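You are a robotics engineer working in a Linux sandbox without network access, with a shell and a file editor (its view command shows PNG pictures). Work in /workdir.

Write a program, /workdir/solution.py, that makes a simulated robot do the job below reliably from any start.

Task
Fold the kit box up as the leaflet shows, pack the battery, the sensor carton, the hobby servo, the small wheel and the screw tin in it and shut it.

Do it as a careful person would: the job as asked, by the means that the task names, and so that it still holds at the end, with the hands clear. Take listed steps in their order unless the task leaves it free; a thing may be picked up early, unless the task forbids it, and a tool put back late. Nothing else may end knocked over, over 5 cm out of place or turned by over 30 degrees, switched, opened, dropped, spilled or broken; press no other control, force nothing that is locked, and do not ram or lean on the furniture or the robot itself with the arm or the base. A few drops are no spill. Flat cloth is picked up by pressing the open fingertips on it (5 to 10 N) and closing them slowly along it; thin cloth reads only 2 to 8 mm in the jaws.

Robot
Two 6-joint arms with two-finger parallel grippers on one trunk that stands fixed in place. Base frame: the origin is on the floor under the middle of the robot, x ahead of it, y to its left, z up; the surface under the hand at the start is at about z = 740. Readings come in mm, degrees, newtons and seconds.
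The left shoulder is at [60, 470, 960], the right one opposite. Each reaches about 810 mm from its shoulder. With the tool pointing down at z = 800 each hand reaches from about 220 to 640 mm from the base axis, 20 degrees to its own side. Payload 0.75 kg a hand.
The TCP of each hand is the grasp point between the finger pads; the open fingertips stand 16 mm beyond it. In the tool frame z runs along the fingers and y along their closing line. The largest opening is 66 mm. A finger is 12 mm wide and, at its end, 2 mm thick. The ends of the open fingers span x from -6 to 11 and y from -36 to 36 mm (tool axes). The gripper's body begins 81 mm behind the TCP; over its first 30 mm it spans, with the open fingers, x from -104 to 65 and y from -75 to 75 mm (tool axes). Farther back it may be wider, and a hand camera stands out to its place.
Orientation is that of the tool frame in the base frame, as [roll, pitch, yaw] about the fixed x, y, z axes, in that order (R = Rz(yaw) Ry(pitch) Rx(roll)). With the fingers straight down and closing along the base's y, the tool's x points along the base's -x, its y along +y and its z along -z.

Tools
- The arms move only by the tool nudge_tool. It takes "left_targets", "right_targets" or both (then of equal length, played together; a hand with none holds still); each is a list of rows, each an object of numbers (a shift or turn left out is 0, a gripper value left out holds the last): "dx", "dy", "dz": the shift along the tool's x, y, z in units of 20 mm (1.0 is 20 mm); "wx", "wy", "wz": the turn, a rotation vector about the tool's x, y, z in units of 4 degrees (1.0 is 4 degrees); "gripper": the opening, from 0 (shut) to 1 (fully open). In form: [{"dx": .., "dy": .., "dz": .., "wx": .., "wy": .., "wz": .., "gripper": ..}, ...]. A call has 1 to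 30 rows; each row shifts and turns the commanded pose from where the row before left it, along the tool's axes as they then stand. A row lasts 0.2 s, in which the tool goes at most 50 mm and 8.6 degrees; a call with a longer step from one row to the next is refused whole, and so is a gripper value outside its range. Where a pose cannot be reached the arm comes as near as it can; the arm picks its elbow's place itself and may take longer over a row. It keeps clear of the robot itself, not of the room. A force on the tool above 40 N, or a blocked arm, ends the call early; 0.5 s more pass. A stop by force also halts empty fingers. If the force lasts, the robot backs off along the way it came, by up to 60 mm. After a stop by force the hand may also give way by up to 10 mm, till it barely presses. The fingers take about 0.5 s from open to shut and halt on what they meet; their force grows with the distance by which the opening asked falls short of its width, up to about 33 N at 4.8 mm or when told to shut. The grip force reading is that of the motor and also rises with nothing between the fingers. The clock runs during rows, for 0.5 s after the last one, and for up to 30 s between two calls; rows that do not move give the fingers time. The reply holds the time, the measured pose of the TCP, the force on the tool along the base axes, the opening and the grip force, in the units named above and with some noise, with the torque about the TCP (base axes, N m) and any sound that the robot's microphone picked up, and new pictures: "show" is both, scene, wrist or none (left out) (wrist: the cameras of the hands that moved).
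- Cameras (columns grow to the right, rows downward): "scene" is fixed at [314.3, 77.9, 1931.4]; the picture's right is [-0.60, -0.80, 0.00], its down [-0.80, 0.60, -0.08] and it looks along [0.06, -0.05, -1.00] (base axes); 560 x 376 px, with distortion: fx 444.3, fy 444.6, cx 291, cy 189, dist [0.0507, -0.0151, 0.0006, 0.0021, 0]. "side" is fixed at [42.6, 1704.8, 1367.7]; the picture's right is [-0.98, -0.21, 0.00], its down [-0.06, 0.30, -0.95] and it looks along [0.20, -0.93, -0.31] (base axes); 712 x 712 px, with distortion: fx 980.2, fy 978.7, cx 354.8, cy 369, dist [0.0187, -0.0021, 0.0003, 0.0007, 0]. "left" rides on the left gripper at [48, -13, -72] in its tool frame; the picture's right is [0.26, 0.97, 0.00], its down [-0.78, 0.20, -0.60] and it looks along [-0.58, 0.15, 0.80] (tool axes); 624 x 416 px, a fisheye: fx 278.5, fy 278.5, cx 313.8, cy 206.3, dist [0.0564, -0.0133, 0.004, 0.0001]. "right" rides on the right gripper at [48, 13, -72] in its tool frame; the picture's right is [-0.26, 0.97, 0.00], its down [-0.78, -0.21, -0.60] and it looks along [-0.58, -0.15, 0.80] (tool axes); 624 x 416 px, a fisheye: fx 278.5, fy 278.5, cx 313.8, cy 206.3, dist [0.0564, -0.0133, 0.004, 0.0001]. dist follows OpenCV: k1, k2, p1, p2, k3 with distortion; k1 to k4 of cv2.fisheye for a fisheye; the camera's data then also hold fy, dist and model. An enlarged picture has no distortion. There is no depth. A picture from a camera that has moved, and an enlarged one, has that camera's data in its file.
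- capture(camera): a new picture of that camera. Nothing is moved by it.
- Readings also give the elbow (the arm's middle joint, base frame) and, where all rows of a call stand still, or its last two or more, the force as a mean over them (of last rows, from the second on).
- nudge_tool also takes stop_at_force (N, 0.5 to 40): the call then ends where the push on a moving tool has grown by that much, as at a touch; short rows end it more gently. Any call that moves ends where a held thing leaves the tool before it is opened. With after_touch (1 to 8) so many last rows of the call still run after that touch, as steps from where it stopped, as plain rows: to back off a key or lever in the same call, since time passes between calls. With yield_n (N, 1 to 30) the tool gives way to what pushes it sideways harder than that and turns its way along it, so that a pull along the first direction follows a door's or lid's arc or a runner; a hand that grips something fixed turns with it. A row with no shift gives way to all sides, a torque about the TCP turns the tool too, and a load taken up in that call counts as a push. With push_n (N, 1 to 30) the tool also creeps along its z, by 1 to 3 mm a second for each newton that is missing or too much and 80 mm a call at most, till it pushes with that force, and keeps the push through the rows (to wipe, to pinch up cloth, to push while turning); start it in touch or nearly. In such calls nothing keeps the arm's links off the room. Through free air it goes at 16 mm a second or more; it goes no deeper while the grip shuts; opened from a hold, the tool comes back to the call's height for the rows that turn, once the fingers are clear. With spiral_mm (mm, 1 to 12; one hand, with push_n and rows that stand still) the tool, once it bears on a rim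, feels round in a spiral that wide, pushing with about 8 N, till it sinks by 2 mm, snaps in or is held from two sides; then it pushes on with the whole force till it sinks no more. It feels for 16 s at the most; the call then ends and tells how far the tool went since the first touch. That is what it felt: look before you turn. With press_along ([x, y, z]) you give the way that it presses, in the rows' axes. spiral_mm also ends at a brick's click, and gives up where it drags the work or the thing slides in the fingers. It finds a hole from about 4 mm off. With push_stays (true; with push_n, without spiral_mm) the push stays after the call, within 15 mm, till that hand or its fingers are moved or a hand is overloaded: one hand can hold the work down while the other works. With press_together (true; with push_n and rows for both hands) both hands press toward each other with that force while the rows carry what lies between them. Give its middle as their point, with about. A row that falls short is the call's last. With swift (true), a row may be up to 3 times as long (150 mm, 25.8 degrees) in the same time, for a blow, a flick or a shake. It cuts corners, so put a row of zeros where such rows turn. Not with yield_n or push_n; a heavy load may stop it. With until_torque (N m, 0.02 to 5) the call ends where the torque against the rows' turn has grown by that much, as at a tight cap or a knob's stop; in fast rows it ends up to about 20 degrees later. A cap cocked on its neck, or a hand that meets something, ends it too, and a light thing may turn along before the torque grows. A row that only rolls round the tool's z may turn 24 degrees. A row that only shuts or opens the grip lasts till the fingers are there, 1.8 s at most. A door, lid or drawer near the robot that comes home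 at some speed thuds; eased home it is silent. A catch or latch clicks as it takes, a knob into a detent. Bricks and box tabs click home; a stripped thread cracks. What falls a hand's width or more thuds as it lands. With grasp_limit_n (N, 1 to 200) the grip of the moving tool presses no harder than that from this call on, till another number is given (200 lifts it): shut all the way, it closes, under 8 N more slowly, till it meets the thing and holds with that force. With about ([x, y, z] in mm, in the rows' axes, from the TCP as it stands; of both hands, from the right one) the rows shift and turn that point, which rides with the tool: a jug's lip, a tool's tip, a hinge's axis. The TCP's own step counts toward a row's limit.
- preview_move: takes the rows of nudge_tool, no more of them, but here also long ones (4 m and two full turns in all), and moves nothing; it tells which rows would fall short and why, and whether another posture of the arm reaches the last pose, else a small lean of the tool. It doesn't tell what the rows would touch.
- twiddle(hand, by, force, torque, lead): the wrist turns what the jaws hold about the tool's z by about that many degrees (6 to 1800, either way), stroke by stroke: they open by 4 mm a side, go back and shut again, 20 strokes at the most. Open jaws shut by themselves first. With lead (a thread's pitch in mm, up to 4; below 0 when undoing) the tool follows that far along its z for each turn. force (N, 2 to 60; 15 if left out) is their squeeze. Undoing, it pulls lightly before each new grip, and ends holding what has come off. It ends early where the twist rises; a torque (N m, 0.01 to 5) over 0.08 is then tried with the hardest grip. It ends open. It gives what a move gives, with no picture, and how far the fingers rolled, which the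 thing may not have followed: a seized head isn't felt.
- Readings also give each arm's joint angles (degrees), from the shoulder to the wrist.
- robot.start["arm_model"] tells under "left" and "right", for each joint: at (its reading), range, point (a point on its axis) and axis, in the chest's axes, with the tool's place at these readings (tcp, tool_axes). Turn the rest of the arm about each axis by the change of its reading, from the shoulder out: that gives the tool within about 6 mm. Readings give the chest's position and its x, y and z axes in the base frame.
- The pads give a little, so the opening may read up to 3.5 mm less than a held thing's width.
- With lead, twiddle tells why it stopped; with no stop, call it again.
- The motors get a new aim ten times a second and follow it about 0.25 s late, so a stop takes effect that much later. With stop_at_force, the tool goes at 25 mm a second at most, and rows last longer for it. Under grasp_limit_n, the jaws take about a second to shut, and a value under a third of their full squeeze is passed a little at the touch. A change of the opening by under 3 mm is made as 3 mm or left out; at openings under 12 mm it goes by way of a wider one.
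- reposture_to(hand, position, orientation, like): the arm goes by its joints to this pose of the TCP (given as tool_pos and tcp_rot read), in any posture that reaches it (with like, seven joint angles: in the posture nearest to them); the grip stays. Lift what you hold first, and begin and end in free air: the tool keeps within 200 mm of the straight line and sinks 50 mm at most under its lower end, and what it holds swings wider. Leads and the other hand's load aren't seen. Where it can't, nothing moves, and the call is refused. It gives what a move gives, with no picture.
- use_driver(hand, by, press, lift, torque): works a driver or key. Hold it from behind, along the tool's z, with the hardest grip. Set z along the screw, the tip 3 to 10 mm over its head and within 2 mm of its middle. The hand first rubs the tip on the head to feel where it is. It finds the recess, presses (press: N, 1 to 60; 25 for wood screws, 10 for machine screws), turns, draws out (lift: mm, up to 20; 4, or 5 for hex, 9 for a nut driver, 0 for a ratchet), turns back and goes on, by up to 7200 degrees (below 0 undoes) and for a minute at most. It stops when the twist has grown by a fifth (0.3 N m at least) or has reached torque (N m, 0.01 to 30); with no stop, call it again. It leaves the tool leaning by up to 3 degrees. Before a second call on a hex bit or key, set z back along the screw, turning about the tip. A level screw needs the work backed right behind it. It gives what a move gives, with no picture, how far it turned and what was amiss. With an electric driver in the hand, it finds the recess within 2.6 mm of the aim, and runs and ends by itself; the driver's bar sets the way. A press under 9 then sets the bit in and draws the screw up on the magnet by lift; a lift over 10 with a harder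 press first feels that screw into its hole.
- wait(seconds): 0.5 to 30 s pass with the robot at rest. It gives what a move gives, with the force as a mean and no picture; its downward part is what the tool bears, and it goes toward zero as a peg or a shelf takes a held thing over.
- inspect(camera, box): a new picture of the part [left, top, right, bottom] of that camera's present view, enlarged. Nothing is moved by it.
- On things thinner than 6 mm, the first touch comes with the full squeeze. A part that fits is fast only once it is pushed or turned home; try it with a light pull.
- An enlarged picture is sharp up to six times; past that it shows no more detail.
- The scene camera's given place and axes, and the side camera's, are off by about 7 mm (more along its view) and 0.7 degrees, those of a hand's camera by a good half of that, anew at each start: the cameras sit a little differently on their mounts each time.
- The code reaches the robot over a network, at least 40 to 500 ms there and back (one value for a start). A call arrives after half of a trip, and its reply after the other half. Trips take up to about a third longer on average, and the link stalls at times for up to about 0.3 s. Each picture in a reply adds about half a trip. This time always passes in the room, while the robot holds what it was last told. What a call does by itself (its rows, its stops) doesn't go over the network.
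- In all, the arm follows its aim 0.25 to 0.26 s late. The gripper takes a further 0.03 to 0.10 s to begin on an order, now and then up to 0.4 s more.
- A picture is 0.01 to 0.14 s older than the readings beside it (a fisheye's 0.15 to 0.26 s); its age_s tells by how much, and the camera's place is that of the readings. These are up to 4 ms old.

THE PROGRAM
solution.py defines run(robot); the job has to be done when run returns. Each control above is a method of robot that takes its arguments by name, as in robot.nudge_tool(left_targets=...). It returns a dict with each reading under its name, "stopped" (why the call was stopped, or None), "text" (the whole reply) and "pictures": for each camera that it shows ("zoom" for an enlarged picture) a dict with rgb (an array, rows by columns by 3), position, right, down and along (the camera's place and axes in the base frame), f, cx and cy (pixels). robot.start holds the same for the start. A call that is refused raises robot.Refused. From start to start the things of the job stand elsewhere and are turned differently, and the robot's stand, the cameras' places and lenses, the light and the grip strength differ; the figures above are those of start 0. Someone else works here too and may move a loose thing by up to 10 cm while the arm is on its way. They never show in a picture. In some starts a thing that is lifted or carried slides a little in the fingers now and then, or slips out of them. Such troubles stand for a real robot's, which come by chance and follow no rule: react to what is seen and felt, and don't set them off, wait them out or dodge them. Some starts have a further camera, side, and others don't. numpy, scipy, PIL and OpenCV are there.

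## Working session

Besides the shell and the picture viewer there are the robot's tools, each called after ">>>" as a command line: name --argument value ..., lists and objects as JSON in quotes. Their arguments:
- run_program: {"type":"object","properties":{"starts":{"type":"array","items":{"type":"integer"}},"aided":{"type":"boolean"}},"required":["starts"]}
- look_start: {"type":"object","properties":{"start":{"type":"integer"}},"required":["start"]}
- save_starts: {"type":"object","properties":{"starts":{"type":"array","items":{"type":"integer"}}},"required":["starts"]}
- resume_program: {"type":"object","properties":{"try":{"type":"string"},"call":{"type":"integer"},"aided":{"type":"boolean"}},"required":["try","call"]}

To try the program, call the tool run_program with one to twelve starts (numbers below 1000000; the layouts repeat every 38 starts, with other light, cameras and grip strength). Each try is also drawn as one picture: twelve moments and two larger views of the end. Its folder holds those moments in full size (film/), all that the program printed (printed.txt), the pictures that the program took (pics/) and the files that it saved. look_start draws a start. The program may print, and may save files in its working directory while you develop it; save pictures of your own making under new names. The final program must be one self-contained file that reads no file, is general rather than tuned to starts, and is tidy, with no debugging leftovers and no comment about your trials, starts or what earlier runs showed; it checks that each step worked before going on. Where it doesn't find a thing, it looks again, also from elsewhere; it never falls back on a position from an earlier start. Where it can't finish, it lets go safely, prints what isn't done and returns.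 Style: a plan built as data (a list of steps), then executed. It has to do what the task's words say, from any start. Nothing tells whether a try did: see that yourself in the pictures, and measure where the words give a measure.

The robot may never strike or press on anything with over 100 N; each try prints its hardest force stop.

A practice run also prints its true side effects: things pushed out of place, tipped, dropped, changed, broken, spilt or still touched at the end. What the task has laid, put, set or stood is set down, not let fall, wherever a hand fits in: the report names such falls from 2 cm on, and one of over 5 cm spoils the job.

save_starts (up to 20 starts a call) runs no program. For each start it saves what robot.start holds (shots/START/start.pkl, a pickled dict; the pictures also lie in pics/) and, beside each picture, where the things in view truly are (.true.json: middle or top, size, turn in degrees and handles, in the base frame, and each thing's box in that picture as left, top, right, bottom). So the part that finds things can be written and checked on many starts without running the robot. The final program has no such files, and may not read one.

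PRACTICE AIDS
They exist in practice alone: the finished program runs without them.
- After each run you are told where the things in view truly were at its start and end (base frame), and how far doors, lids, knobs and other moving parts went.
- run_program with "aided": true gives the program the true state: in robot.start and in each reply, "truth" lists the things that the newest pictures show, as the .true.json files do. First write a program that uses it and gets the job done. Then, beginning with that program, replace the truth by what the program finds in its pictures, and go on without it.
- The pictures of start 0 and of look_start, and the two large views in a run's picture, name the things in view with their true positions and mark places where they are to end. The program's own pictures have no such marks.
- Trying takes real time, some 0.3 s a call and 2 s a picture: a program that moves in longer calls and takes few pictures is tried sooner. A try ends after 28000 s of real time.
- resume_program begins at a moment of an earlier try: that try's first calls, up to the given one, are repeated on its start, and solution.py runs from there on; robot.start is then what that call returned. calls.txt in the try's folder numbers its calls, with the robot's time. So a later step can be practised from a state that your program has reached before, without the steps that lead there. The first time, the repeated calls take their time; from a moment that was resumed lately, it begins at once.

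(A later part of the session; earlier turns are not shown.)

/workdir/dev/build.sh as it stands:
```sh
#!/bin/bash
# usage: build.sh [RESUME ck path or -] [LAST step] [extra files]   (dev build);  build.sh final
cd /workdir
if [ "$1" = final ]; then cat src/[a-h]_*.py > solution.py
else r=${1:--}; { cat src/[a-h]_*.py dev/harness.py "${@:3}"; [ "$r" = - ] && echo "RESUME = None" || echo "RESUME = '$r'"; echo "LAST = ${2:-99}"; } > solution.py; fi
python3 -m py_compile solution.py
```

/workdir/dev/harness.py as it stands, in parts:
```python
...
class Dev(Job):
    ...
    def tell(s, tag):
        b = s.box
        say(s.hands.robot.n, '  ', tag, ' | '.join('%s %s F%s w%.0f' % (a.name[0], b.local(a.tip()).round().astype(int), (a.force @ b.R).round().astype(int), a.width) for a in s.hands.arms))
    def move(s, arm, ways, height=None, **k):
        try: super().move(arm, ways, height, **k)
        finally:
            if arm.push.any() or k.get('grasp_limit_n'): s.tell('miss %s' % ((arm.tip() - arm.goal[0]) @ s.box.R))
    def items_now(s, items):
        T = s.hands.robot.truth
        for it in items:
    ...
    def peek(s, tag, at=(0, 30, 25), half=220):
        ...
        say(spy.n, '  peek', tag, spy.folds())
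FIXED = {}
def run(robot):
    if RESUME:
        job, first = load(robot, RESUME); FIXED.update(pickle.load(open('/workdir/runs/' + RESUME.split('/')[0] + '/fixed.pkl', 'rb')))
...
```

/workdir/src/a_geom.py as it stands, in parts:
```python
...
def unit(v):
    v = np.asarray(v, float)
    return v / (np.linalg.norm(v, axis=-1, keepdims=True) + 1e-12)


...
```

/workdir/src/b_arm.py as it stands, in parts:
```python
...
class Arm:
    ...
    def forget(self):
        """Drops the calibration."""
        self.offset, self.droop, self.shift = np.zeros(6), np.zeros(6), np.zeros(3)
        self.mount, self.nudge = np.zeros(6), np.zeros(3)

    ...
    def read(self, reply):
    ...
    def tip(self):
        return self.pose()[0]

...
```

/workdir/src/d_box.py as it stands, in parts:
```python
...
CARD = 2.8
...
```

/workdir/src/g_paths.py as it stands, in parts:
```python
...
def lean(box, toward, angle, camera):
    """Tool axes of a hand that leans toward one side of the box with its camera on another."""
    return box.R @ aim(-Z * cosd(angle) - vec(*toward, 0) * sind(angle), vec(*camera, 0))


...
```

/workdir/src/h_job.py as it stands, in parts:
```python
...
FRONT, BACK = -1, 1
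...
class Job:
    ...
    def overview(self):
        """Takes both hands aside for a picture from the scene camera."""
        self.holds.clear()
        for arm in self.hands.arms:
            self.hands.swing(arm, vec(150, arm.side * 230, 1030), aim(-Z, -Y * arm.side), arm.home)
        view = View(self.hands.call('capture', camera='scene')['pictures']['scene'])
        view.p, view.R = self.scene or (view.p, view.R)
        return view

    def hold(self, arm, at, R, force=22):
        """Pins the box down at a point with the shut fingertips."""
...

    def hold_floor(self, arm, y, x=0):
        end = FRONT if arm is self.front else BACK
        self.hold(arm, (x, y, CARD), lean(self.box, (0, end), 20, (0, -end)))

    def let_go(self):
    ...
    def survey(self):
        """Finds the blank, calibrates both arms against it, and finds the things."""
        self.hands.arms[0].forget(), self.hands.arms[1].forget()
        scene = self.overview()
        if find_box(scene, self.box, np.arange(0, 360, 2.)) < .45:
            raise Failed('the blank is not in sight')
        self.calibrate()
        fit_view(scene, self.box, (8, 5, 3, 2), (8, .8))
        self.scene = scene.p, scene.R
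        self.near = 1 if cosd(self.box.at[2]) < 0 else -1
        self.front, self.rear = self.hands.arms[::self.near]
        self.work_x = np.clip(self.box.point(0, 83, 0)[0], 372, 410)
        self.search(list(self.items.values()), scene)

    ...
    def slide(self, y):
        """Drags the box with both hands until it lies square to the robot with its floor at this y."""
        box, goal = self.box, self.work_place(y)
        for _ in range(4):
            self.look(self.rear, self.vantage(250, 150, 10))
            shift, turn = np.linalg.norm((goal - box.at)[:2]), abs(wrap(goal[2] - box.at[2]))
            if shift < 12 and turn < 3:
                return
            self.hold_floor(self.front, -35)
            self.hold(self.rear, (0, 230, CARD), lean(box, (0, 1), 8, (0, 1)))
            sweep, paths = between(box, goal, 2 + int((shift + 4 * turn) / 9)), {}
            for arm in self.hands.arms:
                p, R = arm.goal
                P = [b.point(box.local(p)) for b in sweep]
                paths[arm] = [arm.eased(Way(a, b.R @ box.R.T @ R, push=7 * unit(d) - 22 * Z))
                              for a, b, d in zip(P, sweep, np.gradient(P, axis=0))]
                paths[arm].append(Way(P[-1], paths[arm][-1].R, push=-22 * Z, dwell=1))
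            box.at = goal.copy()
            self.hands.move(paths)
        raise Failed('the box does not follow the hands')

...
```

```bash
cd /workdir && for r in 039 040 041 042 043; do echo "=== $r"; grep -n "def run" -A28 runs/${r}_start0/solution.py | tail -32 | cut -c1-220; done; cut -c1-200 runs/040_start0/out.txt | tail -40
```

```text
=== 039
1002:def run(robot):
1003-    job = load(robot, '038_start0/ck_48.pkl', Job)
1004-    H, box = job.hands, job.box; F, K = H.arms; P = box.point; sides = [('side', 1), ('side', -1)]
1005-    box.fold['back ear', 1] = box.fold['back ear', -1] = -40
1006-    for s in (-1, 1):
1007-        name = ('front ear', s); R = Cut(box, (s * SIDE, -60), (s, 0), (0, -1), 20).R(6)
1008-        ways, back = ear_ways(box, s, -1, R, 148); gaps(job, F, K, ways + back)
1009-        H.move({F: ways}, step=20, brace=K); H.call('wait', seconds=4); state(job, 'ear'); say(F.goal[0] - F.tip()); peek(job, 'ear', (s * 60, -90, 30), 110)
1010-        H.move({F: back}, step=20, brace=K); box.fold.update({name: 82, ('side', s): 87})
1011-    H.move({F: Way(P(0, -150, 130), R, 66, dwell=1)}, show='wrist'); look(job, [F], sides + [('front ear', 1), ('front ear', -1)], 'rel'); state(job, 'ears')
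1012-    def cut(y=END): return Cut(box, (0, -y), (0, -1), (1, 0), 0)
1013-    lift(job, K, 15); hold(job, K, P(0, 65, 0), lean(box, (0, 1), 20, (0, -1)))
1014-    H.move({F: cut().way(110, 100, 0, 33, grip=66, dwell=1)}, show='wrist'); look(job, [F], [], 'pre')
1015-    pinch(job, F, cut(ROLL), 50.1, 0, 40); box.fold['inner'] = 14;  look(job, [F], ['inner'], 'pin'); state(job, 'pin')
1016-    front_up(job, F, K, cut(), 50 * sind(box.fold['inner']), 88, 40)
1017-    box.fold.update(front=48, top=3, inner=17)
1018-    H.move({F: cut().way(90, 130, 0, 33, grip=66, dwell=1)}, show='wrist'); look(job, [F], ['front', 'inner'], 'rel'); state(job, 'up')
1019-    cut = cut()
1020-    parts, last = roll_ways(cut, box.fold['front'], box.fold['top'] + box.fold['inner'])
1021-    for i, ways in enumerate(parts):
1022-        gaps(job, F, K, ways)
1023-        ok = H.move({F: ways}, brace=K, step=15, grasp_limit_n=200); say(i, cut.finger(F, -1), cut.finger(F), F.force @ box.R, F.width, H.reply['left_gripper_force'], ways[-1].p - F.tip()); peek(job, 'r%d' % i, (0, 
1024-        if not ok: return
1025-    last.grip = 0; last.dwell = 3
1026-    H.move({F: last}, step=4, show='wrist'); say(cut.finger(F, -1), cut.finger(F), F.force @ box.R, F.width, H.reply['left_gripper_force']); peek(job, 'shut', (0, -90, 35), 110); state(job)
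1027-    H.move({F: [Way(last.p, last.R, 30, dwell=2), Way(last.p + Z * 60, last.R, 30), Way(P(0, -60, 130), lean(box, (0, 0), 0, (1, 0)), 66)]}, step=15, show='wrist')
1028-    box.fold.update({'front': 90, 'top': 90, 'inner': 90, ('side', 1): 88, ('side', -1): 88, ('front ear', 1): 90, ('front ear', -1): 90}); look(job, [F], [], 'end')
1029-    peek(job, 'end', (0, -90, 35), 130); state(job, 'end')
=== 040
1002:def run(robot):
1003-    job = load(robot, '039_start0/ck_74.pkl', Job)
1004-    H, box = job.hands, job.box; F, K = H.arms; P = box.point
1005-    cut = Cut(box, (0, -END), (0, -1), (1, 0), 0)
1006-    def at(a, b, r, tilt, N, w=None, drag=0., **k):
1007-        phi = a + b
1008-        q = vec(0, CARD / 2) + polar(WALL, a) + polar(6.7, a + min(b * .62, 95)) + polar(r, phi) + polar(CARD / 2, phi - 90)
1009-        if phi < 155: q = q + (2.3, -1)
1010-        w = w or (2 - q[0]) / cosd(tilt)
1011-        return cut.way(*q, tilt, -w / 2, polar(N, phi + 90) + polar(drag, phi), grip=w, **k)
1012-    parts = [[at(88, 60, 30, 24, 4, 60, step=7), at(88, 75, 22, 24, 8, 52, step=5), at(88, 92, 20, 24, 10, 45, 2, step=5)],
1013-             [at(89, 110, 22, 22, 10, None, 4, step=4), at(90, 135, 28, 16, 8, None, 6, step=4)],
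1014-             [at(90, 155, 34, 8, 4, None, 6, step=4), at(90, 170, 38, 0, 0, None, 6, step=4)]]
1015-    for i, ways in enumerate(parts):
1016-        ok = H.move({F: ways}, brace=K, step=15, grasp_limit_n=200); say(i, cut.finger(F, -1), cut.finger(F), F.force @ box.R, F.width, H.reply['left_gripper_force'], ways[-1].p - F.tip()); peek(job, 'r%d' % i, (0, 
1017-        if not ok: return
1018-    last = at(90, 180, 40, 0, 0, None, 6); last.grip = 0; last.dwell = 3
1019-    H.move({F: last}, step=4); say(cut.finger(F, -1), cut.finger(F), F.force @ box.R, F.width, H.reply['left_gripper_force']); peek(job, 'shut', (0, -90, 35), 110); state(job)
1020-    say(H.reply['text'])
1021-    H.move({F: [Way(last.p, last.R, 30, dwell=2), Way(last.p + Z * 60, last.R, 30), Way(P(0, -60, 130), lean(box, (0, 0), 0, (1, 0)), 66)]}, step=15, show='wrist')
1022-    peek(job, 'end', (0, -90, 35), 130); state(job, 'end')
=== 041
1002:def run(robot):
1003-    job = load(robot, '039_start0/ck_72.pkl', Job)
1004-    H, box = job.hands, job.box; F, K = H.arms; P = box.point
1005-    cut = Cut(box, (0, -END), (0, -1), (1, 0), 0)
1006-    def at(a, top, inner, r, tilt, push=(0, 0), w=None, off=0., **k):
1007-        phi = a + top + inner
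1008-        q = vec(0, CARD / 2) + polar(WALL, a) + polar(6.7, a + top) + polar(CARD / 2 + off, phi - 90)
1009-        q = q + (polar(r, phi) if phi > 90 else polar(50.1, phi) - (0, 50.1 - r))
1010-        if phi < 155: q = q + (2.3, -1)
1011-        w = w or (2 - q[0]) / cosd(tilt)
1012-        return cut.way(*q, tilt, -w / 2, polar(push[0], phi + 90) + polar(push[1], phi), grip=w, **k)
1013-    first = at(44, 2, 15, 30, 24, w=66, off=9)
1014-    parts = [[Way(first.p + Z * 40, first.R, 66), first, at(44, 2, 15, 30, 24, (1, 0), 66, step=4), at(68, 3, 16, 12, 24, (2.5, 0), 66, step=10), at(86, 8, 18, 12, 24, (4, 0), 66, step=8)],
1015-             [at(89, 35, 20, 14, 24, (9, 3), 60, step=5), at(90, 70, 22, 18, 24, (10, 5), 50, step=4)],
1016-             [at(90, 90, 30, 23, 24, (9, 5), 45, step=4)],
1017-             [at(90, 95, 50, 30, 16, (8, 6), step=4)],
1018-             [at(90, 90, 70, 36, 8, (4, 5), step=4), at(90, 90, 80, 39, 0, (0, 4), step=4)]]
1019-    for i, ways in enumerate(parts):
1020-        ok = H.move({F: ways}, brace=K, step=15, grasp_limit_n=200); say(i, cut.finger(F, -1), cut.finger(F), F.force @ box.R, F.width, H.reply['left_gripper_force'], ways[-1].p - F.tip()); peek(job, 'r%d' % i, (0, 
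1021-        if not ok: return
1022-    last = at(90, 90, 90, 40, 0, (0, 4)); last.grip = 0; last.dwell = 3
1023-    H.move({F: last}, step=4); say(cut.finger(F, -1), cut.finger(F), F.force @ box.R, F.width, H.reply['left_gripper_force']); peek(job, 'shut', (0, -90, 35), 110); state(job)
1024-    H.move({F: [Way(last.p, last.R, 30, dwell=2), Way(last.p + Z * 60, last.R, 30), Way(P(0, -60, 130), lean(box, (0, 0), 0, (1, 0)), 66)]}, step=15, show='wrist')
1025-    peek(job, 'end', (0, -90, 35), 130); state(job, 'end')
=== 042
1002:def run(robot):
1003-    job = load(robot, '039_start0/ck_82.pkl', Job)
1004-    H, box = job.hands, job.box; F, K = H.arms; P = box.point
1005-    cut = Cut(box, (0, -END), (0, -1), (1, 0), 0)
1006-    u, z, _ = cut.finger(F, -1)
1007-    for tilt in (-6, -12, -18):
1008-        gap = max(0, 32 * sind(-tilt - 5))
1009-        w = cut.way(u, z - 2, tilt, -(8 + gap) / 2, (0, -10), grip=0, dwell=2)
1010-        ok = H.move({F: w}, step=4); say(tilt, cut.finger(F, -1), cut.finger(F), F.force @ box.R, F.width, H.reply['left_ft_torque'], H.reply['left_tcp_rot']); peek(job, 't%d' % tilt, (0, -90, 35), 110); state(job)
1011-        if not ok: break
1012-    p, R = F.pose()
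1013-    H.move({F: [Way(p, R, 40, dwell=2), Way(p + Z * 60, R, 40), Way(P(0, -60, 130), lean(box, (0, 0), 0, (1, 0)), 66)]}, step=15, show='wrist')
1014-    peek(job, 'end', (0, -90, 35), 130); state(job, 'end')
=== 043
1002:def run(robot):
1003-    job = load(robot, '042_start0/ck_90.pkl', Job)
1004-    H, box = job.hands, job.box; F, K = H.arms; P = box.point
1005-    R = lean(box, (0, 0), 0, (0, -1)); R = lean(box, (0, 0), 0, (1, 0))
1006-    p = P(0, -89.5, 56)
1007-    H.move({F: [Way(p + Z * 30, R, 0), Way(p + Z * 6, R, 0, step=8, dwell=1)]}, step=20); H.settle(F)
1008-    for f in (10, 20, 30):
1009-        ok = H.move({F: Way(p, R, 0, (0, 0, -f), step=1.5, dwell=3)}); say(f, box.local(F.tip()), F.force @ box.R, [l for l in H.reply['text'].split('\n') if not l.startswith(('left', 'right', 'chest'))]); peek(job,
1010-        if not ok: break
1011-    H.move({F: [Way(p + Z * 3, R, step=1), Way(p + Z * 60, R, 40), Way(P(0, -30, 110), lean(box, (0, 0), 0, (1, 0)), 66)]}, step=15, show='wrist')
1012-    peek(job, 'end', (0, -90, 35), 130); state(job, 'end')
0 [-25.6  58.   -2.6] [16.1 39.5 -2.7] [ 0.4 -1.   4.7] 45.6 1.1 [2.6 1.6 1.7]
76 r0 side front_wall=84 inner_wall=86 Lback_ear=-42 Lfront_ear=89 Rback_ear=-37 Rfront_ear=88 Rside=82 wall_top=19 box [406.0, 50.0, 741.0] -179.0
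76  t=186 l tip [  2.6 -91.9  48.8] F [ 0.4 -1.   4.7] w 45.6 | r tip [ 4.9 69.   3.5] F [-0.   1.  26.3] w 0.0
1 [-26.   33.2  -2.7] [ 4.  24.8 -2.9] [ 1.9 -0.5  5.1] 31.1 1.8 [ 2.8 -1.7  3.1]
78 r1 side front_wall=90 inner_wall=129 Lback_ear=-42 Lfront_ear=90 Rback_ear=-37 Rfront_ear=90 Rside=86 wall_top=16 box [406.0, 50.0, 741.0] -179.0
78  t=188 l tip [  2.8 -85.6  29. ] F [ 1.9 -0.5  5.1] w 31.1 | r tip [ 4.8 69.   3.5] F [-0.9 -1.8 24.4] w 0.0
2 [-18.   21.2  -2. ] [-1.  21.2 -1.9] [ 2.  -4.3 11. ] 17.0 5.4 [ 2.   3.2 -4.6]
80 r2 side front_wall=91 inner_wall=126 Lback_ear=-42 Lfront_ear=90 Rback_ear=-37 Rfront_ear=90 Rside=87 wall_top=44 box [406.0, 50.0, 741.0] -179.0
80  t=191 l tip [  1.9 -87.1  21.2] F [ 2.  -4.3 11. ] w 17.0 | r tip [ 4.8 69.   3.5] F [-1.3  0.6 25.9] w 0.0
[-9.6 17.1 -2.4] [-1.5 17.1 -2.4] [ 1.6 -0.7 16. ] 8.1 33.2
82 shut side front_wall=90 inner_wall=121 Lback_ear=-42 Lfront_ear=90 Rback_ear=-37 Rfront_ear=90 Rside=88 wall_top=58 box [407.0, 50.0, 741.0] -179.0
82  t=193 l tip [  2.4 -91.   17.1] F [ 1.6 -0.7 16. ] w 8.1 | r tip [ 4.7 69.1  3.4] F [-1.6 -0.8 24.4] w 0.0
clock: 193.2
left_tool_pos: [408.1, 143.5, 773.4]
left_tcp_rot: [178.0, 0.5, 177.7]
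left_force: [-0.7, 0.5, 15.6]
left_mean force: [-1.61, 0.7, 16.01]
left_ft_torque: [0.31, 0.11, 0.03]
left_gripper_width: 8.1
left_gripper_force: 33.2
left_joint angles: [43.9, 40.2, 0.0, 86.1, -2.2, 54.7, 42.9]
left_elbow: [232.0, 304.0, 1151.0]
right_tool_pos: [406.3, -27.1, 761.9]
right_tcp_rot: [179.7, -23.1, 90.1]
right_force: [0.6, 1.2, 25.6]
right_mean force: [1.57, 0.76, 24.43]
right_ft_torque: [-0.01, 0.04, 0.07]
right_gripper_width: 0.0
right_gripper_force: 25.5
right_joint angles: [46.5, 46.8, 0.0, 79.1, 24.9, 39.3, 119.1]
right_elbow: [238.0, -281.9, 1121.9]
left joints allow a turn about the tool's z of: [210.0, -130.0]
chest position: [-0.4, 0.0, 960.2]
chest axes: [[1.0, 0.0, 0.0006], [0.0, 1.0, 0.0], [-0.0006, 0.0, 1.0]]
84 end side front_wall=52 inner_wall=71 Lback_ear=-42 Lfront_ear=86 Lside=88 Rback_ear=-37 Rside=88 wall_top=28 box [407.0, 50.0, 741.0] -179.0
84 end t=196 l tip [  1.5 -59.9 130.6] F [ 2.6 -2.6 -0.2] w 65.9 | r tip [ 4.8 69.1  3.5] F [-1.4 -1.7 24.9] w 0.0
```

```bash
cd /workdir && cat dev/fold3.py | cut -c1-220; python3 - <<'E'
import json
for l in open('/workdir/runs/055_start0/log.jsonl'):
    d=json.loads(l)
    if d['n'] in (70,71,72,73,74,75):
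        print({k:v for k,v in d.items() if k.startswith('left') or k in('n','clock','heard')})
        if d['n']==75:
            for t in d['truth']: print(t)
E
```

```text
def chain_point(a, b, r, off=CARD / 2):
    """A point on the inner wall's outer face, r from its crease; a: front wall's angle, b: the two upper creases' sum."""
    return vec(0, CARD / 2) + polar(WALL, a) + polar(6.7, a + b / 2) + polar(r, a + b) + polar(off, a + b - 90)

def front_up(job, arm, brace, cut, rise, most=100, bend=60, tilt=4, side=6.):
    H = job.hands; L = 109.
    def at(u, z, push=(0, 0), tilt=tilt, **k): return cut.way(u, z, tilt, 33, push, **k)
    h0 = min(12, rise - .5); t0 = np.degrees(rise / L)
    ways = [at(L + 8, 50, grip=66), at(L + 8, rise - h0 + 3, step=10), at(L + 7, rise - h0, step=3), at(L, rise - h0, (-side, 0), step=2.5, dwell=2)]
    for t in np.linspace(t0, 60, 8)[1:]:
        h = np.interp(t, (35, 60), (h0, 12))
        H_ = np.interp(t, (20, 50), (side, 3))
        ways.append(at(*(polar(L, t) - (0, h)), (-H_, (2 - H_ * sind(t)) / cosd(t) - 2 * (t > 35)), step=5 if t < 15 else 8))
    H.move({arm: ways}, brace=brace, step=20); say('  up', cut.finger(arm), arm.force); peek(job, 'up', (0, -130, 40), 130)
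    ways = []
    for a, b, lean in ((70, 10, 6), (85, 15, 10), (most, 25, 14), (most, bend, 18)):
        r = 50 - 14 * (a + b > 90)
        q = chain_point(a, b, r) - (0, 14 * (a + b <= 90))
        ways.append(at(*q, polar(230 / (r + 6 + 53 * cosd(b)), a + b + 90), lean, step=10))
    gaps(job, arm, brace, ways)
    H.move({arm: ways}, brace=brace); say('  over', cut.finger(arm), arm.force, ways[-1].p - arm.tip()); peek(job, 'over', (0, -100, 40), 130)
    H.move({arm: [at(10, 85, tilt=10), at(50, 85), at(80, 80), at(80, 130)]}, step=14, brace=brace)
def fang(job, name):
    return job.hands.robot.truth['kit box ' + name]['now']
def roll_ways(cut, a0, b0, r=36.):
    def at(a, b, tilt, N, w=None, off=0., drag=0., **k):
        phi = a + b
        q = chain_point(a, b, r, CARD / 2 + off) if phi > 90 else chain_point(a, b, 50.1, CARD / 2 + off) - (0, 50.1 - r)
        if phi < 155: q = q + (2.3, -1)
        w = w or (2 - q[0]) / cosd(tilt)
        return cut.way(*q, tilt, -w / 2, polar(N, phi + 90) + polar(drag, phi), grip=w, **k)
    first = at(a0, b0, 24, 0, 66, 9)
    return [[Way(first.p + Z * 40, first.R, 66), first, at(a0, b0, 24, 1, 66, step=4), at(68, b0 + 8, 24, 2.5, 66, step=10), at(82, 35, 24, 3.5, 66, step=10), at(88, 55, 24, 6, 66, step=8)],
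            [at(88, 75, 24, 8, 66, step=7), at(88, 92, 24, 10, 60, step=7)],
            [at(89, 110, 22, 10, step=5), at(90, 135, 16, 8, step=5)],
            [at(90, 155, 8, 4, step=5), at(90, 170, 0, 0, step=4)]], at(90, 180, 0, 0)
{'clock': 241.8, 'left_tool_pos': [410.1, 211.0, 887.0], 'left_tcp_rot': [177.7, 0.1, 178.2], 'left_force': [-2.5, 2.3, 0.4], 'left_ft_torque': [-0.05, -0.06, -0.01], 'left_gripper_width': 65.3, 'left_gripper_force': 0.1, 'left_joint angles': [37.4, 22.2, 0.0, 93.1, -2.1, 65.9, 36.4], 'left_elbow': [194.0, 367.9, 1215.0], "left joints allow a turn about the tool's z of": [210.0, -130.0], 'n': 70}
{'clock': 250.1, 'left_tool_pos': [403.2, 145.0, 805.3], 'left_tcp_rot': [-157.4, 0.2, 177.2], 'left_force': [-0.3, 0.0, 4.5], 'left_ft_torque': [-0.14, 0.09, 0.01], 'left_gripper_width': 59.9, 'left_gripper_force': 1.4, 'left_joint angles': [35.7, 30.2, 0.0, 101.6, 30.3, 39.5, 10.6], 'left_elbow': [224.1, 352.0, 1188.9], "left joints allow a turn about the tool's z of": [180.0, -160.0], 'n': 71}
{'clock': 255.9, 'left_tool_pos': [409.2, 139.5, 781.3], 'left_tcp_rot': [179.3, 1.1, 177.9], 'left_force': [3.4, -5.8, 2.5], 'left_mean force': [3.35, -6.06, 2.56], 'left_ft_torque': [-0.45, 0.23, 0.09], 'left_gripper_width': 18.6, 'left_gripper_force': 32.9, 'left_joint angles': [44.0, 39.1, 0.0, 86.4, -1.5, 54.2, 42.7], 'left_elbow': [230.0, 307.0, 1155.0], "left joints allow a turn about the tool's z of": [210.0, -130.0], 'n': 72}
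{'clock': 262.1, 'left_tool_pos': [413.8, 140.3, 784.7], 'left_tcp_rot': [159.0, 0.1, 179.0], 'left_force': [-4.6, 7.4, 17.0], 'left_mean force': [-5.76, 8.51, 14.31], 'left_ft_torque': [-0.58, 0.01, -0.08], 'left_gripper_width': 14.9, 'left_gripper_force': 29.8, 'left_joint angles': [48.7, 49.7, 0.0, 67.6, -14.3, 78.9, 52.5], 'left_elbow': [235.9, 268.9, 1109.0], "left joints allow a turn about the tool's z of": [220.0, -120.0], 'n': 73}
{'clock': 264.1, 'left_tool_pos': [412.2, 141.1, 844.7], 'left_tcp_rot': [158.9, 0.0, 179.1], 'left_force': [0.0, 0.1, -1.6], 'left_ft_torque': [-0.04, -0.06, -0.02], 'left_gripper_width': 39.7, 'left_gripper_force': 0.1, 'left_joint angles': [48.8, 44.0, 0.0, 66.1, -13.9, 86.0, 50.8], 'left_elbow': [226.0, 281.0, 1134.0], "left joints allow a turn about the tool's z of": [220.0, -120.0], 'n': 74}
{'clock': 266.0, 'left_tool_pos': [410.9, 213.1, 886.5], 'left_tcp_rot': [177.7, 0.1, 178.3], 'left_force': [3.0, -2.4, -0.3], 'left_ft_torque': [0.07, 0.06, 0.0], 'left_gripper_width': 65.9, 'left_gripper_force': 0.1, 'left_joint angles': [37.1, 22.2, 0.0, 93.4, -2.2, 65.8, 36.3], 'left_elbow': [193.9, 368.1, 1215.0], "left joints allow a turn about the tool's z of": [210.0, -140.0], 'n': 75}
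{'name': 'kit box', 'centre': [407.0, 49.0, 741.0], 'size': [183.0, 193.0, 3.0], 'yaw': -180.0, 'tilt': 0, 'foot_top_z': [740.0, 743.0]}
{'name': 'battery', 'centre': [540.0, 304.0, 749.0], 'size': [70.0, 37.0, 19.0], 'yaw': 128.0, 'tilt': 0, 'foot_top_z': [740.0, 759.0]}
{'name': 'kit box inside', 'top': [407.0, 48.0, 743.0], 'size': [156.0, 156.0], 'yaw': -180.0}
{'name': 'sensor carton', 'centre': [483.0, 406.0, 750.0], 'size': [60.0, 44.0, 21.0], 'yaw': -41.0, 'tilt': 0, 'foot_top_z': [740.0, 761.0]}
{'name': 'hobby servo', 'centre': [301.0, 436.0, 750.0], 'size': [54.0, 44.0, 20.0], 'yaw': 20.0, 'tilt': 0, 'foot_top_z': [740.0, 760.0]}
{'name': 'small wheel', 'centre': [341.0, -412.0, 750.0], 'size': [54.0, 54.0, 20.0], 'yaw': 125.0, 'tilt': 0, 'foot_top_z': [740.0, 760.0]}
{'name': 'screw tin', 'centre': [435.0, -381.0, 750.0], 'size': [48.0, 48.0, 20.0], 'yaw': 57.0, 'tilt': 0, 'foot_top_z': [740.0, 760.0]}
{'name': 'kit box back wall', 'centre': [408.0, -74.0, 742.0], 'moves': 'turns', 'axis': [-1.0, 0.0, 0.0], 'pivot': [408.0, -47.0, 741.0], 'now': 0.2, 'shut_open': [90.0, 0.0]}
{'name': 'kit box wall top', 'centre': [407.0, 178.0, 787.0], 'moves': 'turns', 'axis': [1.0, 0.0, 0.0], 'pivot': [407.0, 179.0, 783.0], 'now': 52.5, 'shut_open': [90.0, 0.0]}
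{'name': 'kit box inner wall', 'centre': [407.0, 152.0, 798.0], 'handles': [[407.0, 135.0, 804.0]], 'moves': 'turns', 'axis': [1.0, 0.0, 0.0], 'pivot': [407.0, 177.0, 790.0], 'now': 57.4, 'shut_open': [90.0, 0.0]}
{'name': 'kit box right back ear', 'centre': [298.0, -67.0, 768.0], 'handles': [[284.0, -85.0, 764.0]], 'moves': 'turns', 'axis': [0.02, 0.0, 1.0], 'pivot': [317.0, -44.0, 769.0], 'now': -39.3, 'shut_open': [90.0, 0.0]}
{'name': 'kit box left back ear', 'centre': [519.0, -65.0, 768.0], 'handles': [[535.0, -81.0, 757.0]], 'moves': 'turns', 'axis': [0.0, 0.0, -1.0], 'pivot': [499.0, -44.0, 769.0], 'now': -42.9, 'shut_open': [90.0, 0.0]}
{'name': 'kit box right side', 'centre': [316.0, 49.0, 768.0], 'moves': 'turns', 'axis': [0.0, 1.0, 0.0], 'pivot': [316.0, 49.0, 741.0], 'now': 91.3, 'shut_open': [90.0, 0.0]}
{'name': 'kit box left side', 'centre': [499.0, 50.0, 768.0], 'moves': 'turns', 'axis': [0.0, -1.0, 0.0], 'pivot': [499.0, 50.0, 741.0], 'now': 89.9, 'shut_open': [90.0, 0.0]}
{'name': 'kit box front wall', 'centre': [407.0, 162.0, 763.0], 'moves': 'turns', 'axis': [1.0, 0.0, 0.0], 'pivot': [407.0, 146.0, 742.0], 'now': 51.9, 'shut_open': [90.0, 0.0]}
{'name': 'kit box left front ear', 'centre': [469.0, 144.0, 768.0], 'handles': [[446.0, 145.0, 758.0]], 'moves': 'turns', 'axis': [0.0, 0.0, 1.0], 'pivot': [498.0, 143.0, 769.0], 'now': 87.3, 'shut_open': [90.0, 0.0]}
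```

```bash
cd /workdir && python3 - <<'E'
import re
s=open('src/h_job.py').read()
s=s.replace("""    def hold_floor(self, arm, y, x=0):
        end = FRONT if arm is self.front else BACK
        self.hold(arm, (x, y, CARD), lean(self.box, (0, end), 20, (0, -end)))
""","""    def hold_floor(self, arm, y, x=0, force=22):
        end = FRONT if arm is self.front else BACK
        self.hold(arm, (x, y, CARD), lean(self.box, (0, end), 20, (0, -end)), force)
""")
s=s.replace("""            self.hold_floor(self.front, -35)
            self.hold(self.rear, (0, 230, CARD), lean(box, (0, 1), 8, (0, 1)))
""","""            self.hold_floor(self.front, -35, force=12)
            self.hold(self.rear, (0, 230, CARD), lean(box, (0, 1), 8, (0, 1)), 12)
""")
s=s.replace("push=7 * unit(d) - 22 * Z))","push=5 * unit(d) - 12 * Z))").replace("paths[arm][-1].R, push=-22 * Z, dwell=1))","paths[arm][-1].R, push=-12 * Z, dwell=1))")
s=s.replace("self.hands.arms[0].forget(), self.hands.arms[1].forget()","for arm in self.hands.arms:\n            arm.forget()")
open('src/h_job.py','w').write(s)
s=open('dev/harness.py').read()
s=s.replace("""            if arm.push.any() or k.get('grasp_limit_n'): s.tell('miss %s' % ((arm.tip() - arm.goal[0]) @ s.box.R))
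""","""            if arm.push.any() or k.get('grasp_limit_n'): s.tell('miss %s' % ((arm.tip() - arm.goal[0]) @ s.box.R))
            if PEEK and height is None: s.peek('m', *PEEK)
""")
s=s.replace("FIXED = {}\n","FIXED = {}\nPEEK = None\n")
open('dev/harness.py','w').write(s)
E
dev/build.sh - 9 && cat src/e_track.py && sed -n 110,203p src/d_box.py
```

```text
def panel_rims():
    """Points along every panel's outline, flat: panel's number, place, outward direction, whether it is a cut."""
    index, P, N = [], [], []
    for i, (name, panel) in enumerate(PANELS.items()):
        for outline in [panel[3]] + (SLOTS if name == 'floor' else []):
            p, n = edge_points(outline)
            index, P, N = index + [i] * len(p), P + list(p), N + list(n)
    P, N = np.array(P), np.array(N)
    cut = ~np.any([in_outline(p[3], P + .5 * N) for p in PANELS.values()], 0)
    cut |= np.any([in_outline(o, P + .5 * N) for o in SLOTS], 0)
    return np.array(index), np.c_[P, np.full(len(P), CARD / 2)], np.c_[N, np.zeros(len(N))], cut


RIM_PANEL, RIM_AT, RIM_AWAY, RIM_CUT = panel_rims()


def placed(box):
    """Turn and shift of every panel in the base frame."""
    R, t = map(np.array, zip(*box.frames().values()))
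    return box.R @ R, box.point(t)


def first_hit(frames, eye, rays):
    """How far each ray goes before it meets card, and how squarely that face looks up."""
    best, up = np.full(len(rays), np.inf), np.zeros(len(rays))
    for R, t, panel in zip(*frames, PANELS.values()):
        o, d = (eye - t) @ R, rays @ R
        with np.errstate(divide='ignore', invalid='ignore'):
            far = np.nan_to_num((CARD / 2 - o[2]) / d[:, 2], posinf=-1, neginf=-1)
        hit = (far > 0) & (far < best) & in_outline(panel[3], o[:2] + d[:, :2] * far[:, None])
        best[hit], up[hit] = far[hit], R[2, 2] * np.sign(o[2] - CARD / 2)
    return best, up


def visible_rims(view, box, among=None):
    """The rim points that should show: numbers, flat places, pixels, normals, and the colour that falls there."""
    frames = placed(box)
    k = np.arange(len(RIM_AT)) if among is None else np.flatnonzero(among[RIM_PANEL])
    R, t = frames[0][RIM_PANEL[k]], frames[1][RIM_PANEL[k]]
    mid, away = np.einsum('nij,nj->ni', R, RIM_AT[k]) + t, np.einsum('nij,nj->ni', R, RIM_AWAY[k])
    facing = (unit(view.p - mid) * R[:, :, 2]).sum(1)
    half = np.sign(facing)[:, None] * CARD / 2
    u, n = view.across(mid + half * R[:, :, 2], np.cross(away, R[:, :, 2]), away)
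    keep = view.inside(u) & (np.abs(facing) > .12) & (unit(mid - view.p) @ view.R[:, 2] > .2)
    if not keep.any():
        return None
    k, R, mid, facing, half, u, n = (a[keep] for a in (k, R, mid, facing, half, u, n))
    far, lit = np.linalg.norm(mid - view.p, axis=1), R[:, 2, 2] * np.sign(facing) > .5
    cut_face = (((view.project(mid - half * R[:, :, 2]) - u) * n).sum(1) * RIM_CUT[k]).clip(0)
    clear = first_hit(frames, view.p, view.rays(u - 3 * n))[0] > far - 3 - 2 / np.abs(facing) - far * .015
    behind, up = first_hit(frames, view.p, view.rays(u + (2.5 + cut_face)[:, None] * n))
    table = np.isinf(behind)
    shows = table | np.where(lit, cut_face > 1.2, RIM_CUT[k] & (up > .8))
    good = clear & shows & (view.sample(view.hidden, u) < .5)
    if not good.any():
        return None
    outer = ~lit & (cut_face > 0)
    flat = RIM_AT[k] + np.where(outer[:, None], -half, half) * Z
    colour = np.where(lit[:, None], X, np.where(table[:, None], X - Z, -X))
    return [a[good] for a in (k, flat, u + (outer * cut_face)[:, None] * n, n, colour)]


def colour_edges(view, u, n, colour, reach):
    """Looks across each point for the nearest strong fall of its colour."""
    s = np.arange(-reach - 3, reach + 3.1, .5)
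    uv = u[:, None] + s[None, :, None] * n[:, None]
    rgb, hidden = view.sample(view.rgb, uv), view.sample(view.hidden, uv)
    signal, level = (rgb * colour[:, None]).sum(2), (rgb[..., 0] + rgb[..., 2]) / 2
    i, k = np.arange(6, len(s) - 6), np.arange(len(u))
    before, step, after = (signal[:, i - 2 + d] - signal[:, i + 2 + d] for d in (-1, 0, 1))
    share = step / (level[:, i] + 15)
    good = (share > .11) & (step >= before) & (step >= after) & (hidden[:, i] < .5) & view.inside(uv[:, i])
    score = np.where(good, np.log(share.clip(.01, .3)) - np.abs(s[i]) / reach, -9)
    j = score.argmax(1)
    a, b, c = before[k, j], step[k, j], after[k, j]
    off = s[i[j]] + .25 * (c - a) / np.maximum(2 * b - a - c, 1e-3)
    return score[k, j] > -9, u + off[:, None] * n


def carried_by(name):
    """Which panels turn with this crease."""
    def hangs(panel):
        return panel == name or panel != 'floor' and hangs(PANELS[panel][0])
    return np.array([hangs(panel) for panel in PANELS])


def scan(box, view, folds):
    """Folds the box in that of these ways which the picture bears out best; returns its score."""
    scores, among = [], np.any([carried_by(name) for name in folds[0]], 0)
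    for fold in folds:
        box.fold.update(fold)
        rims = visible_rims(view, box, among)
        met = colour_edges(view, *rims[2:], 3.5)[0] if rims else np.zeros(0)
        scores.append(1.5 * met.sum() - .5 * len(met))
    box.fold.update(folds[np.argmax(scores)])
    return max(scores)


def track(box, view, creases=(), reaches=(24, 14, 8, 4, 2.5)):
    """Fits the box's place and these creases to a picture; returns the share of rim met, across or along the box."""
    at0, fold0, p0, R0 = box.at.copy(), [box.fold[c] for c in creases], view.p, view.R
    spread = np.r_[20, 20, 5, .5, .5, .5, .2, .2, .2, np.full(len(creases), 20)]
    x = np.zeros(len(spread))

    def edges(x):
        box.at, view.p, view.R = at0 + x[:3], p0 + x[3:6], rot(x[6:9]) @ R0
        box.fold.update(zip(creases, fold0 + x[9:]))
        R, t = (a[RIM_PANEL[k]] for a in placed(box))
        return ((view.project(np.einsum('nij,nj->ni', R, flat) + t) - u) * n).sum(1)

    for reach in reaches:
        rims = visible_rims(view, box)
        if not rims:
            return 0
        k, flat, guess, n, colour = rims
        good, u = colour_edges(view, guess, n, colour, reach)
        x = least_squares(lambda x: np.r_[edges(x)[good] / max(.7, reach / 5), 3 * x / spread], x,
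                          loss='cauchy', x_scale=np.minimum(spread, 1), max_nfev=8).x
        met = good & (np.abs(edges(x)) < 2)
    across = np.abs(RIM_AWAY[k, 0]) > .7
    return min((met[kind].sum() + 3) / (kind.sum() + 6) for kind in (across, ~across))
                continue
            R, t = out[parent]
            D, pivot = rot(vec(away[1], -away[0], 0) * self.fold[name]), vec(*crease, CARD / 2)
            out[name] = R @ D, R @ (pivot - D @ pivot) + t
        return out


def find_box(view, box, yaws, cell=4.0):
    """Puts the box where its shape best matches what is white in a picture from above; returns the match (0 to 1)."""
    xs, ys = np.arange(-150, 1000, cell), np.arange(-700, 700, cell)
    grid = np.stack(np.broadcast_arrays(xs[:, None], ys[None], TABLE + CARD), -1)
    uv = view.project(grid)
    rgb, blue = view.sample(view.rgb, uv), view.sample(view.blueness, uv)
    on_top = (grid[..., 0] > 230) & (grid[..., 0] < 700) & (np.abs(grid[..., 1]) < 550) & (rgb.max(2) > 25)
    split = np.mean(np.percentile(blue[on_top], [12, 75]))
    table = (blue > split) & (rgb[..., 2] > rgb[..., 1])
    near = cv2.blur(rgb[..., 2] * table, (61, 61)) / (cv2.blur(table.astype(np.float32), (61, 61)) + 1e-3)
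    white = ~table & (rgb.min(2) > .6 * rgb.max(2)) & (rgb.max(2) > near)
    shown = (white.astype(np.float32) - table).astype(np.float32)
    half, best = int(330 / cell), (-np.inf,)
    for yaw in yaws:
        R, shape = rot(Z * yaw)[:2, :2], np.zeros((2 * half + 1,) * 2, np.uint8)
        for outline in box.outlines():
            corners = ((outline[:, :2] - (0, 83)) @ R.T / cell + half)[:, ::-1]
            cv2.fillPoly(shape, [np.round(corners * 16).astype(np.int32)], 1, shift=4)
        ring = cv2.dilate(shape, np.ones((9, 9), np.uint8)) - shape
        core = cv2.erode(shape, np.ones((9, 9), np.uint8))
        pattern = shape - .8 * core - ring.astype(np.float32)
        score = cv2.matchTemplate(shown, pattern.astype(np.float32), cv2.TM_CCORR) / np.abs(pattern).sum()
        i, j = np.unravel_index(score.argmax(), score.shape)
        if score[i, j] > best[0]:
            best = score[i, j], vec(xs[i + half], ys[j + half]) - R @ (0, 83), yaw
    box.at = vec(*best[1], best[2])
    return best[0]


class Sight:
    """A camera's place in box axes as found from edge points, and how sure it is."""

    def __init__(self, view, box, P, u, n):
        self.view, self.count = view, len(P)
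        self.p, self.R = box.local(view.p), box.R.T @ view.R

        def edge(x):
            return ((view.lens((P - self.p - x[:3]) @ (rot(x[3:]) @ self.R)) - u) * n).sum(1)

        J = np.column_stack([edge(e * .01) - edge(e * 0) for e in np.eye(6)]) / .01
        doubt = np.linalg.inv(J.T @ J + 1e-3 * np.eye(6)) + np.diag([.7 ** 2] * 3 + [.2 ** 2] * 3)
        self.weights = np.linalg.cholesky(np.linalg.inv(doubt)).T

    def miss(self, box):
        self.view.place()
        return np.r_[box.local(self.view.p) - self.p, rotvec(box.R.T @ self.view.R @ self.R.T)]


def fit_view(view, box, reaches, spread):
    """Moves a view until the flat blank's rim lies on the picture's; returns the edge points found."""
    P, N = box.point(RIM), RIM_OUT @ box.R.T
    p0, R0, x = view.p, view.R, np.zeros(6)
    pivot = p0 if view.arm is None else view.arm.fk(view.q)[0]

    def put(x):
        view.p, view.R = pivot + rot(x[3:]) @ (p0 - pivot) + x[:3], rot(x[3:]) @ R0

    def misses(x):
        put(x)
        edge = ((view.project(P[good]) - u[good]) * n[good]).sum(1)
        return np.r_[edge / max(.4, reach / 5), x[:3] / spread[0], x[3:] / spread[1]]

    for reach in reaches:
        guess, n = view.across(P, np.cross(N, Z), N)
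        good, u = card_edges(view, guess, n, reach)
        x = least_squares(misses, x, loss='cauchy', x_scale=[1, 1, 1, .3, .3, .3]).x
        put(x)
    good &= np.abs(((view.project(P) - u) * n).sum(1)) < .8
    return Sight(view, box, RIM[good], u[good], n[good])


def calibrate(box, sights):
    """Fits the arms' joint offsets and the blank's place to what the hands' cameras saw of it."""
    arms = list({sight.view.arm: None for sight in sights})
    at0, mounts = box.at.copy(), [arm.mount.copy() for arm in arms]
    spread = np.r_[[1.2, 1.2, 1.2, 2.5, 2.5, 2.5], [.1, .25, .5, .5], [1.5] * 3, [.7] * 3, [.3] * 3]

    def misses(x):
        box.at = at0 + x[:3]
        for arm, mount, y in zip(arms, mounts, x[3:].reshape(-1, 19)):
            arm.offset, arm.droop, arm.shift, arm.mount = y[:6], np.r_[0, y[6:10], 0], y[10:13], mount + y[13:]
        return np.concatenate([x / np.r_[30, 30, 2, np.tile(spread, len(arms))]]
                              + [sight.weights @ sight.miss(box) for sight in sights])

    fit = least_squares(misses, np.zeros(3 + 19 * len(arms)), loss='soft_l1', f_scale=2, max_nfev=15)
    return np.sqrt(np.mean(misses(fit.x)[len(fit.x):] ** 2))
```

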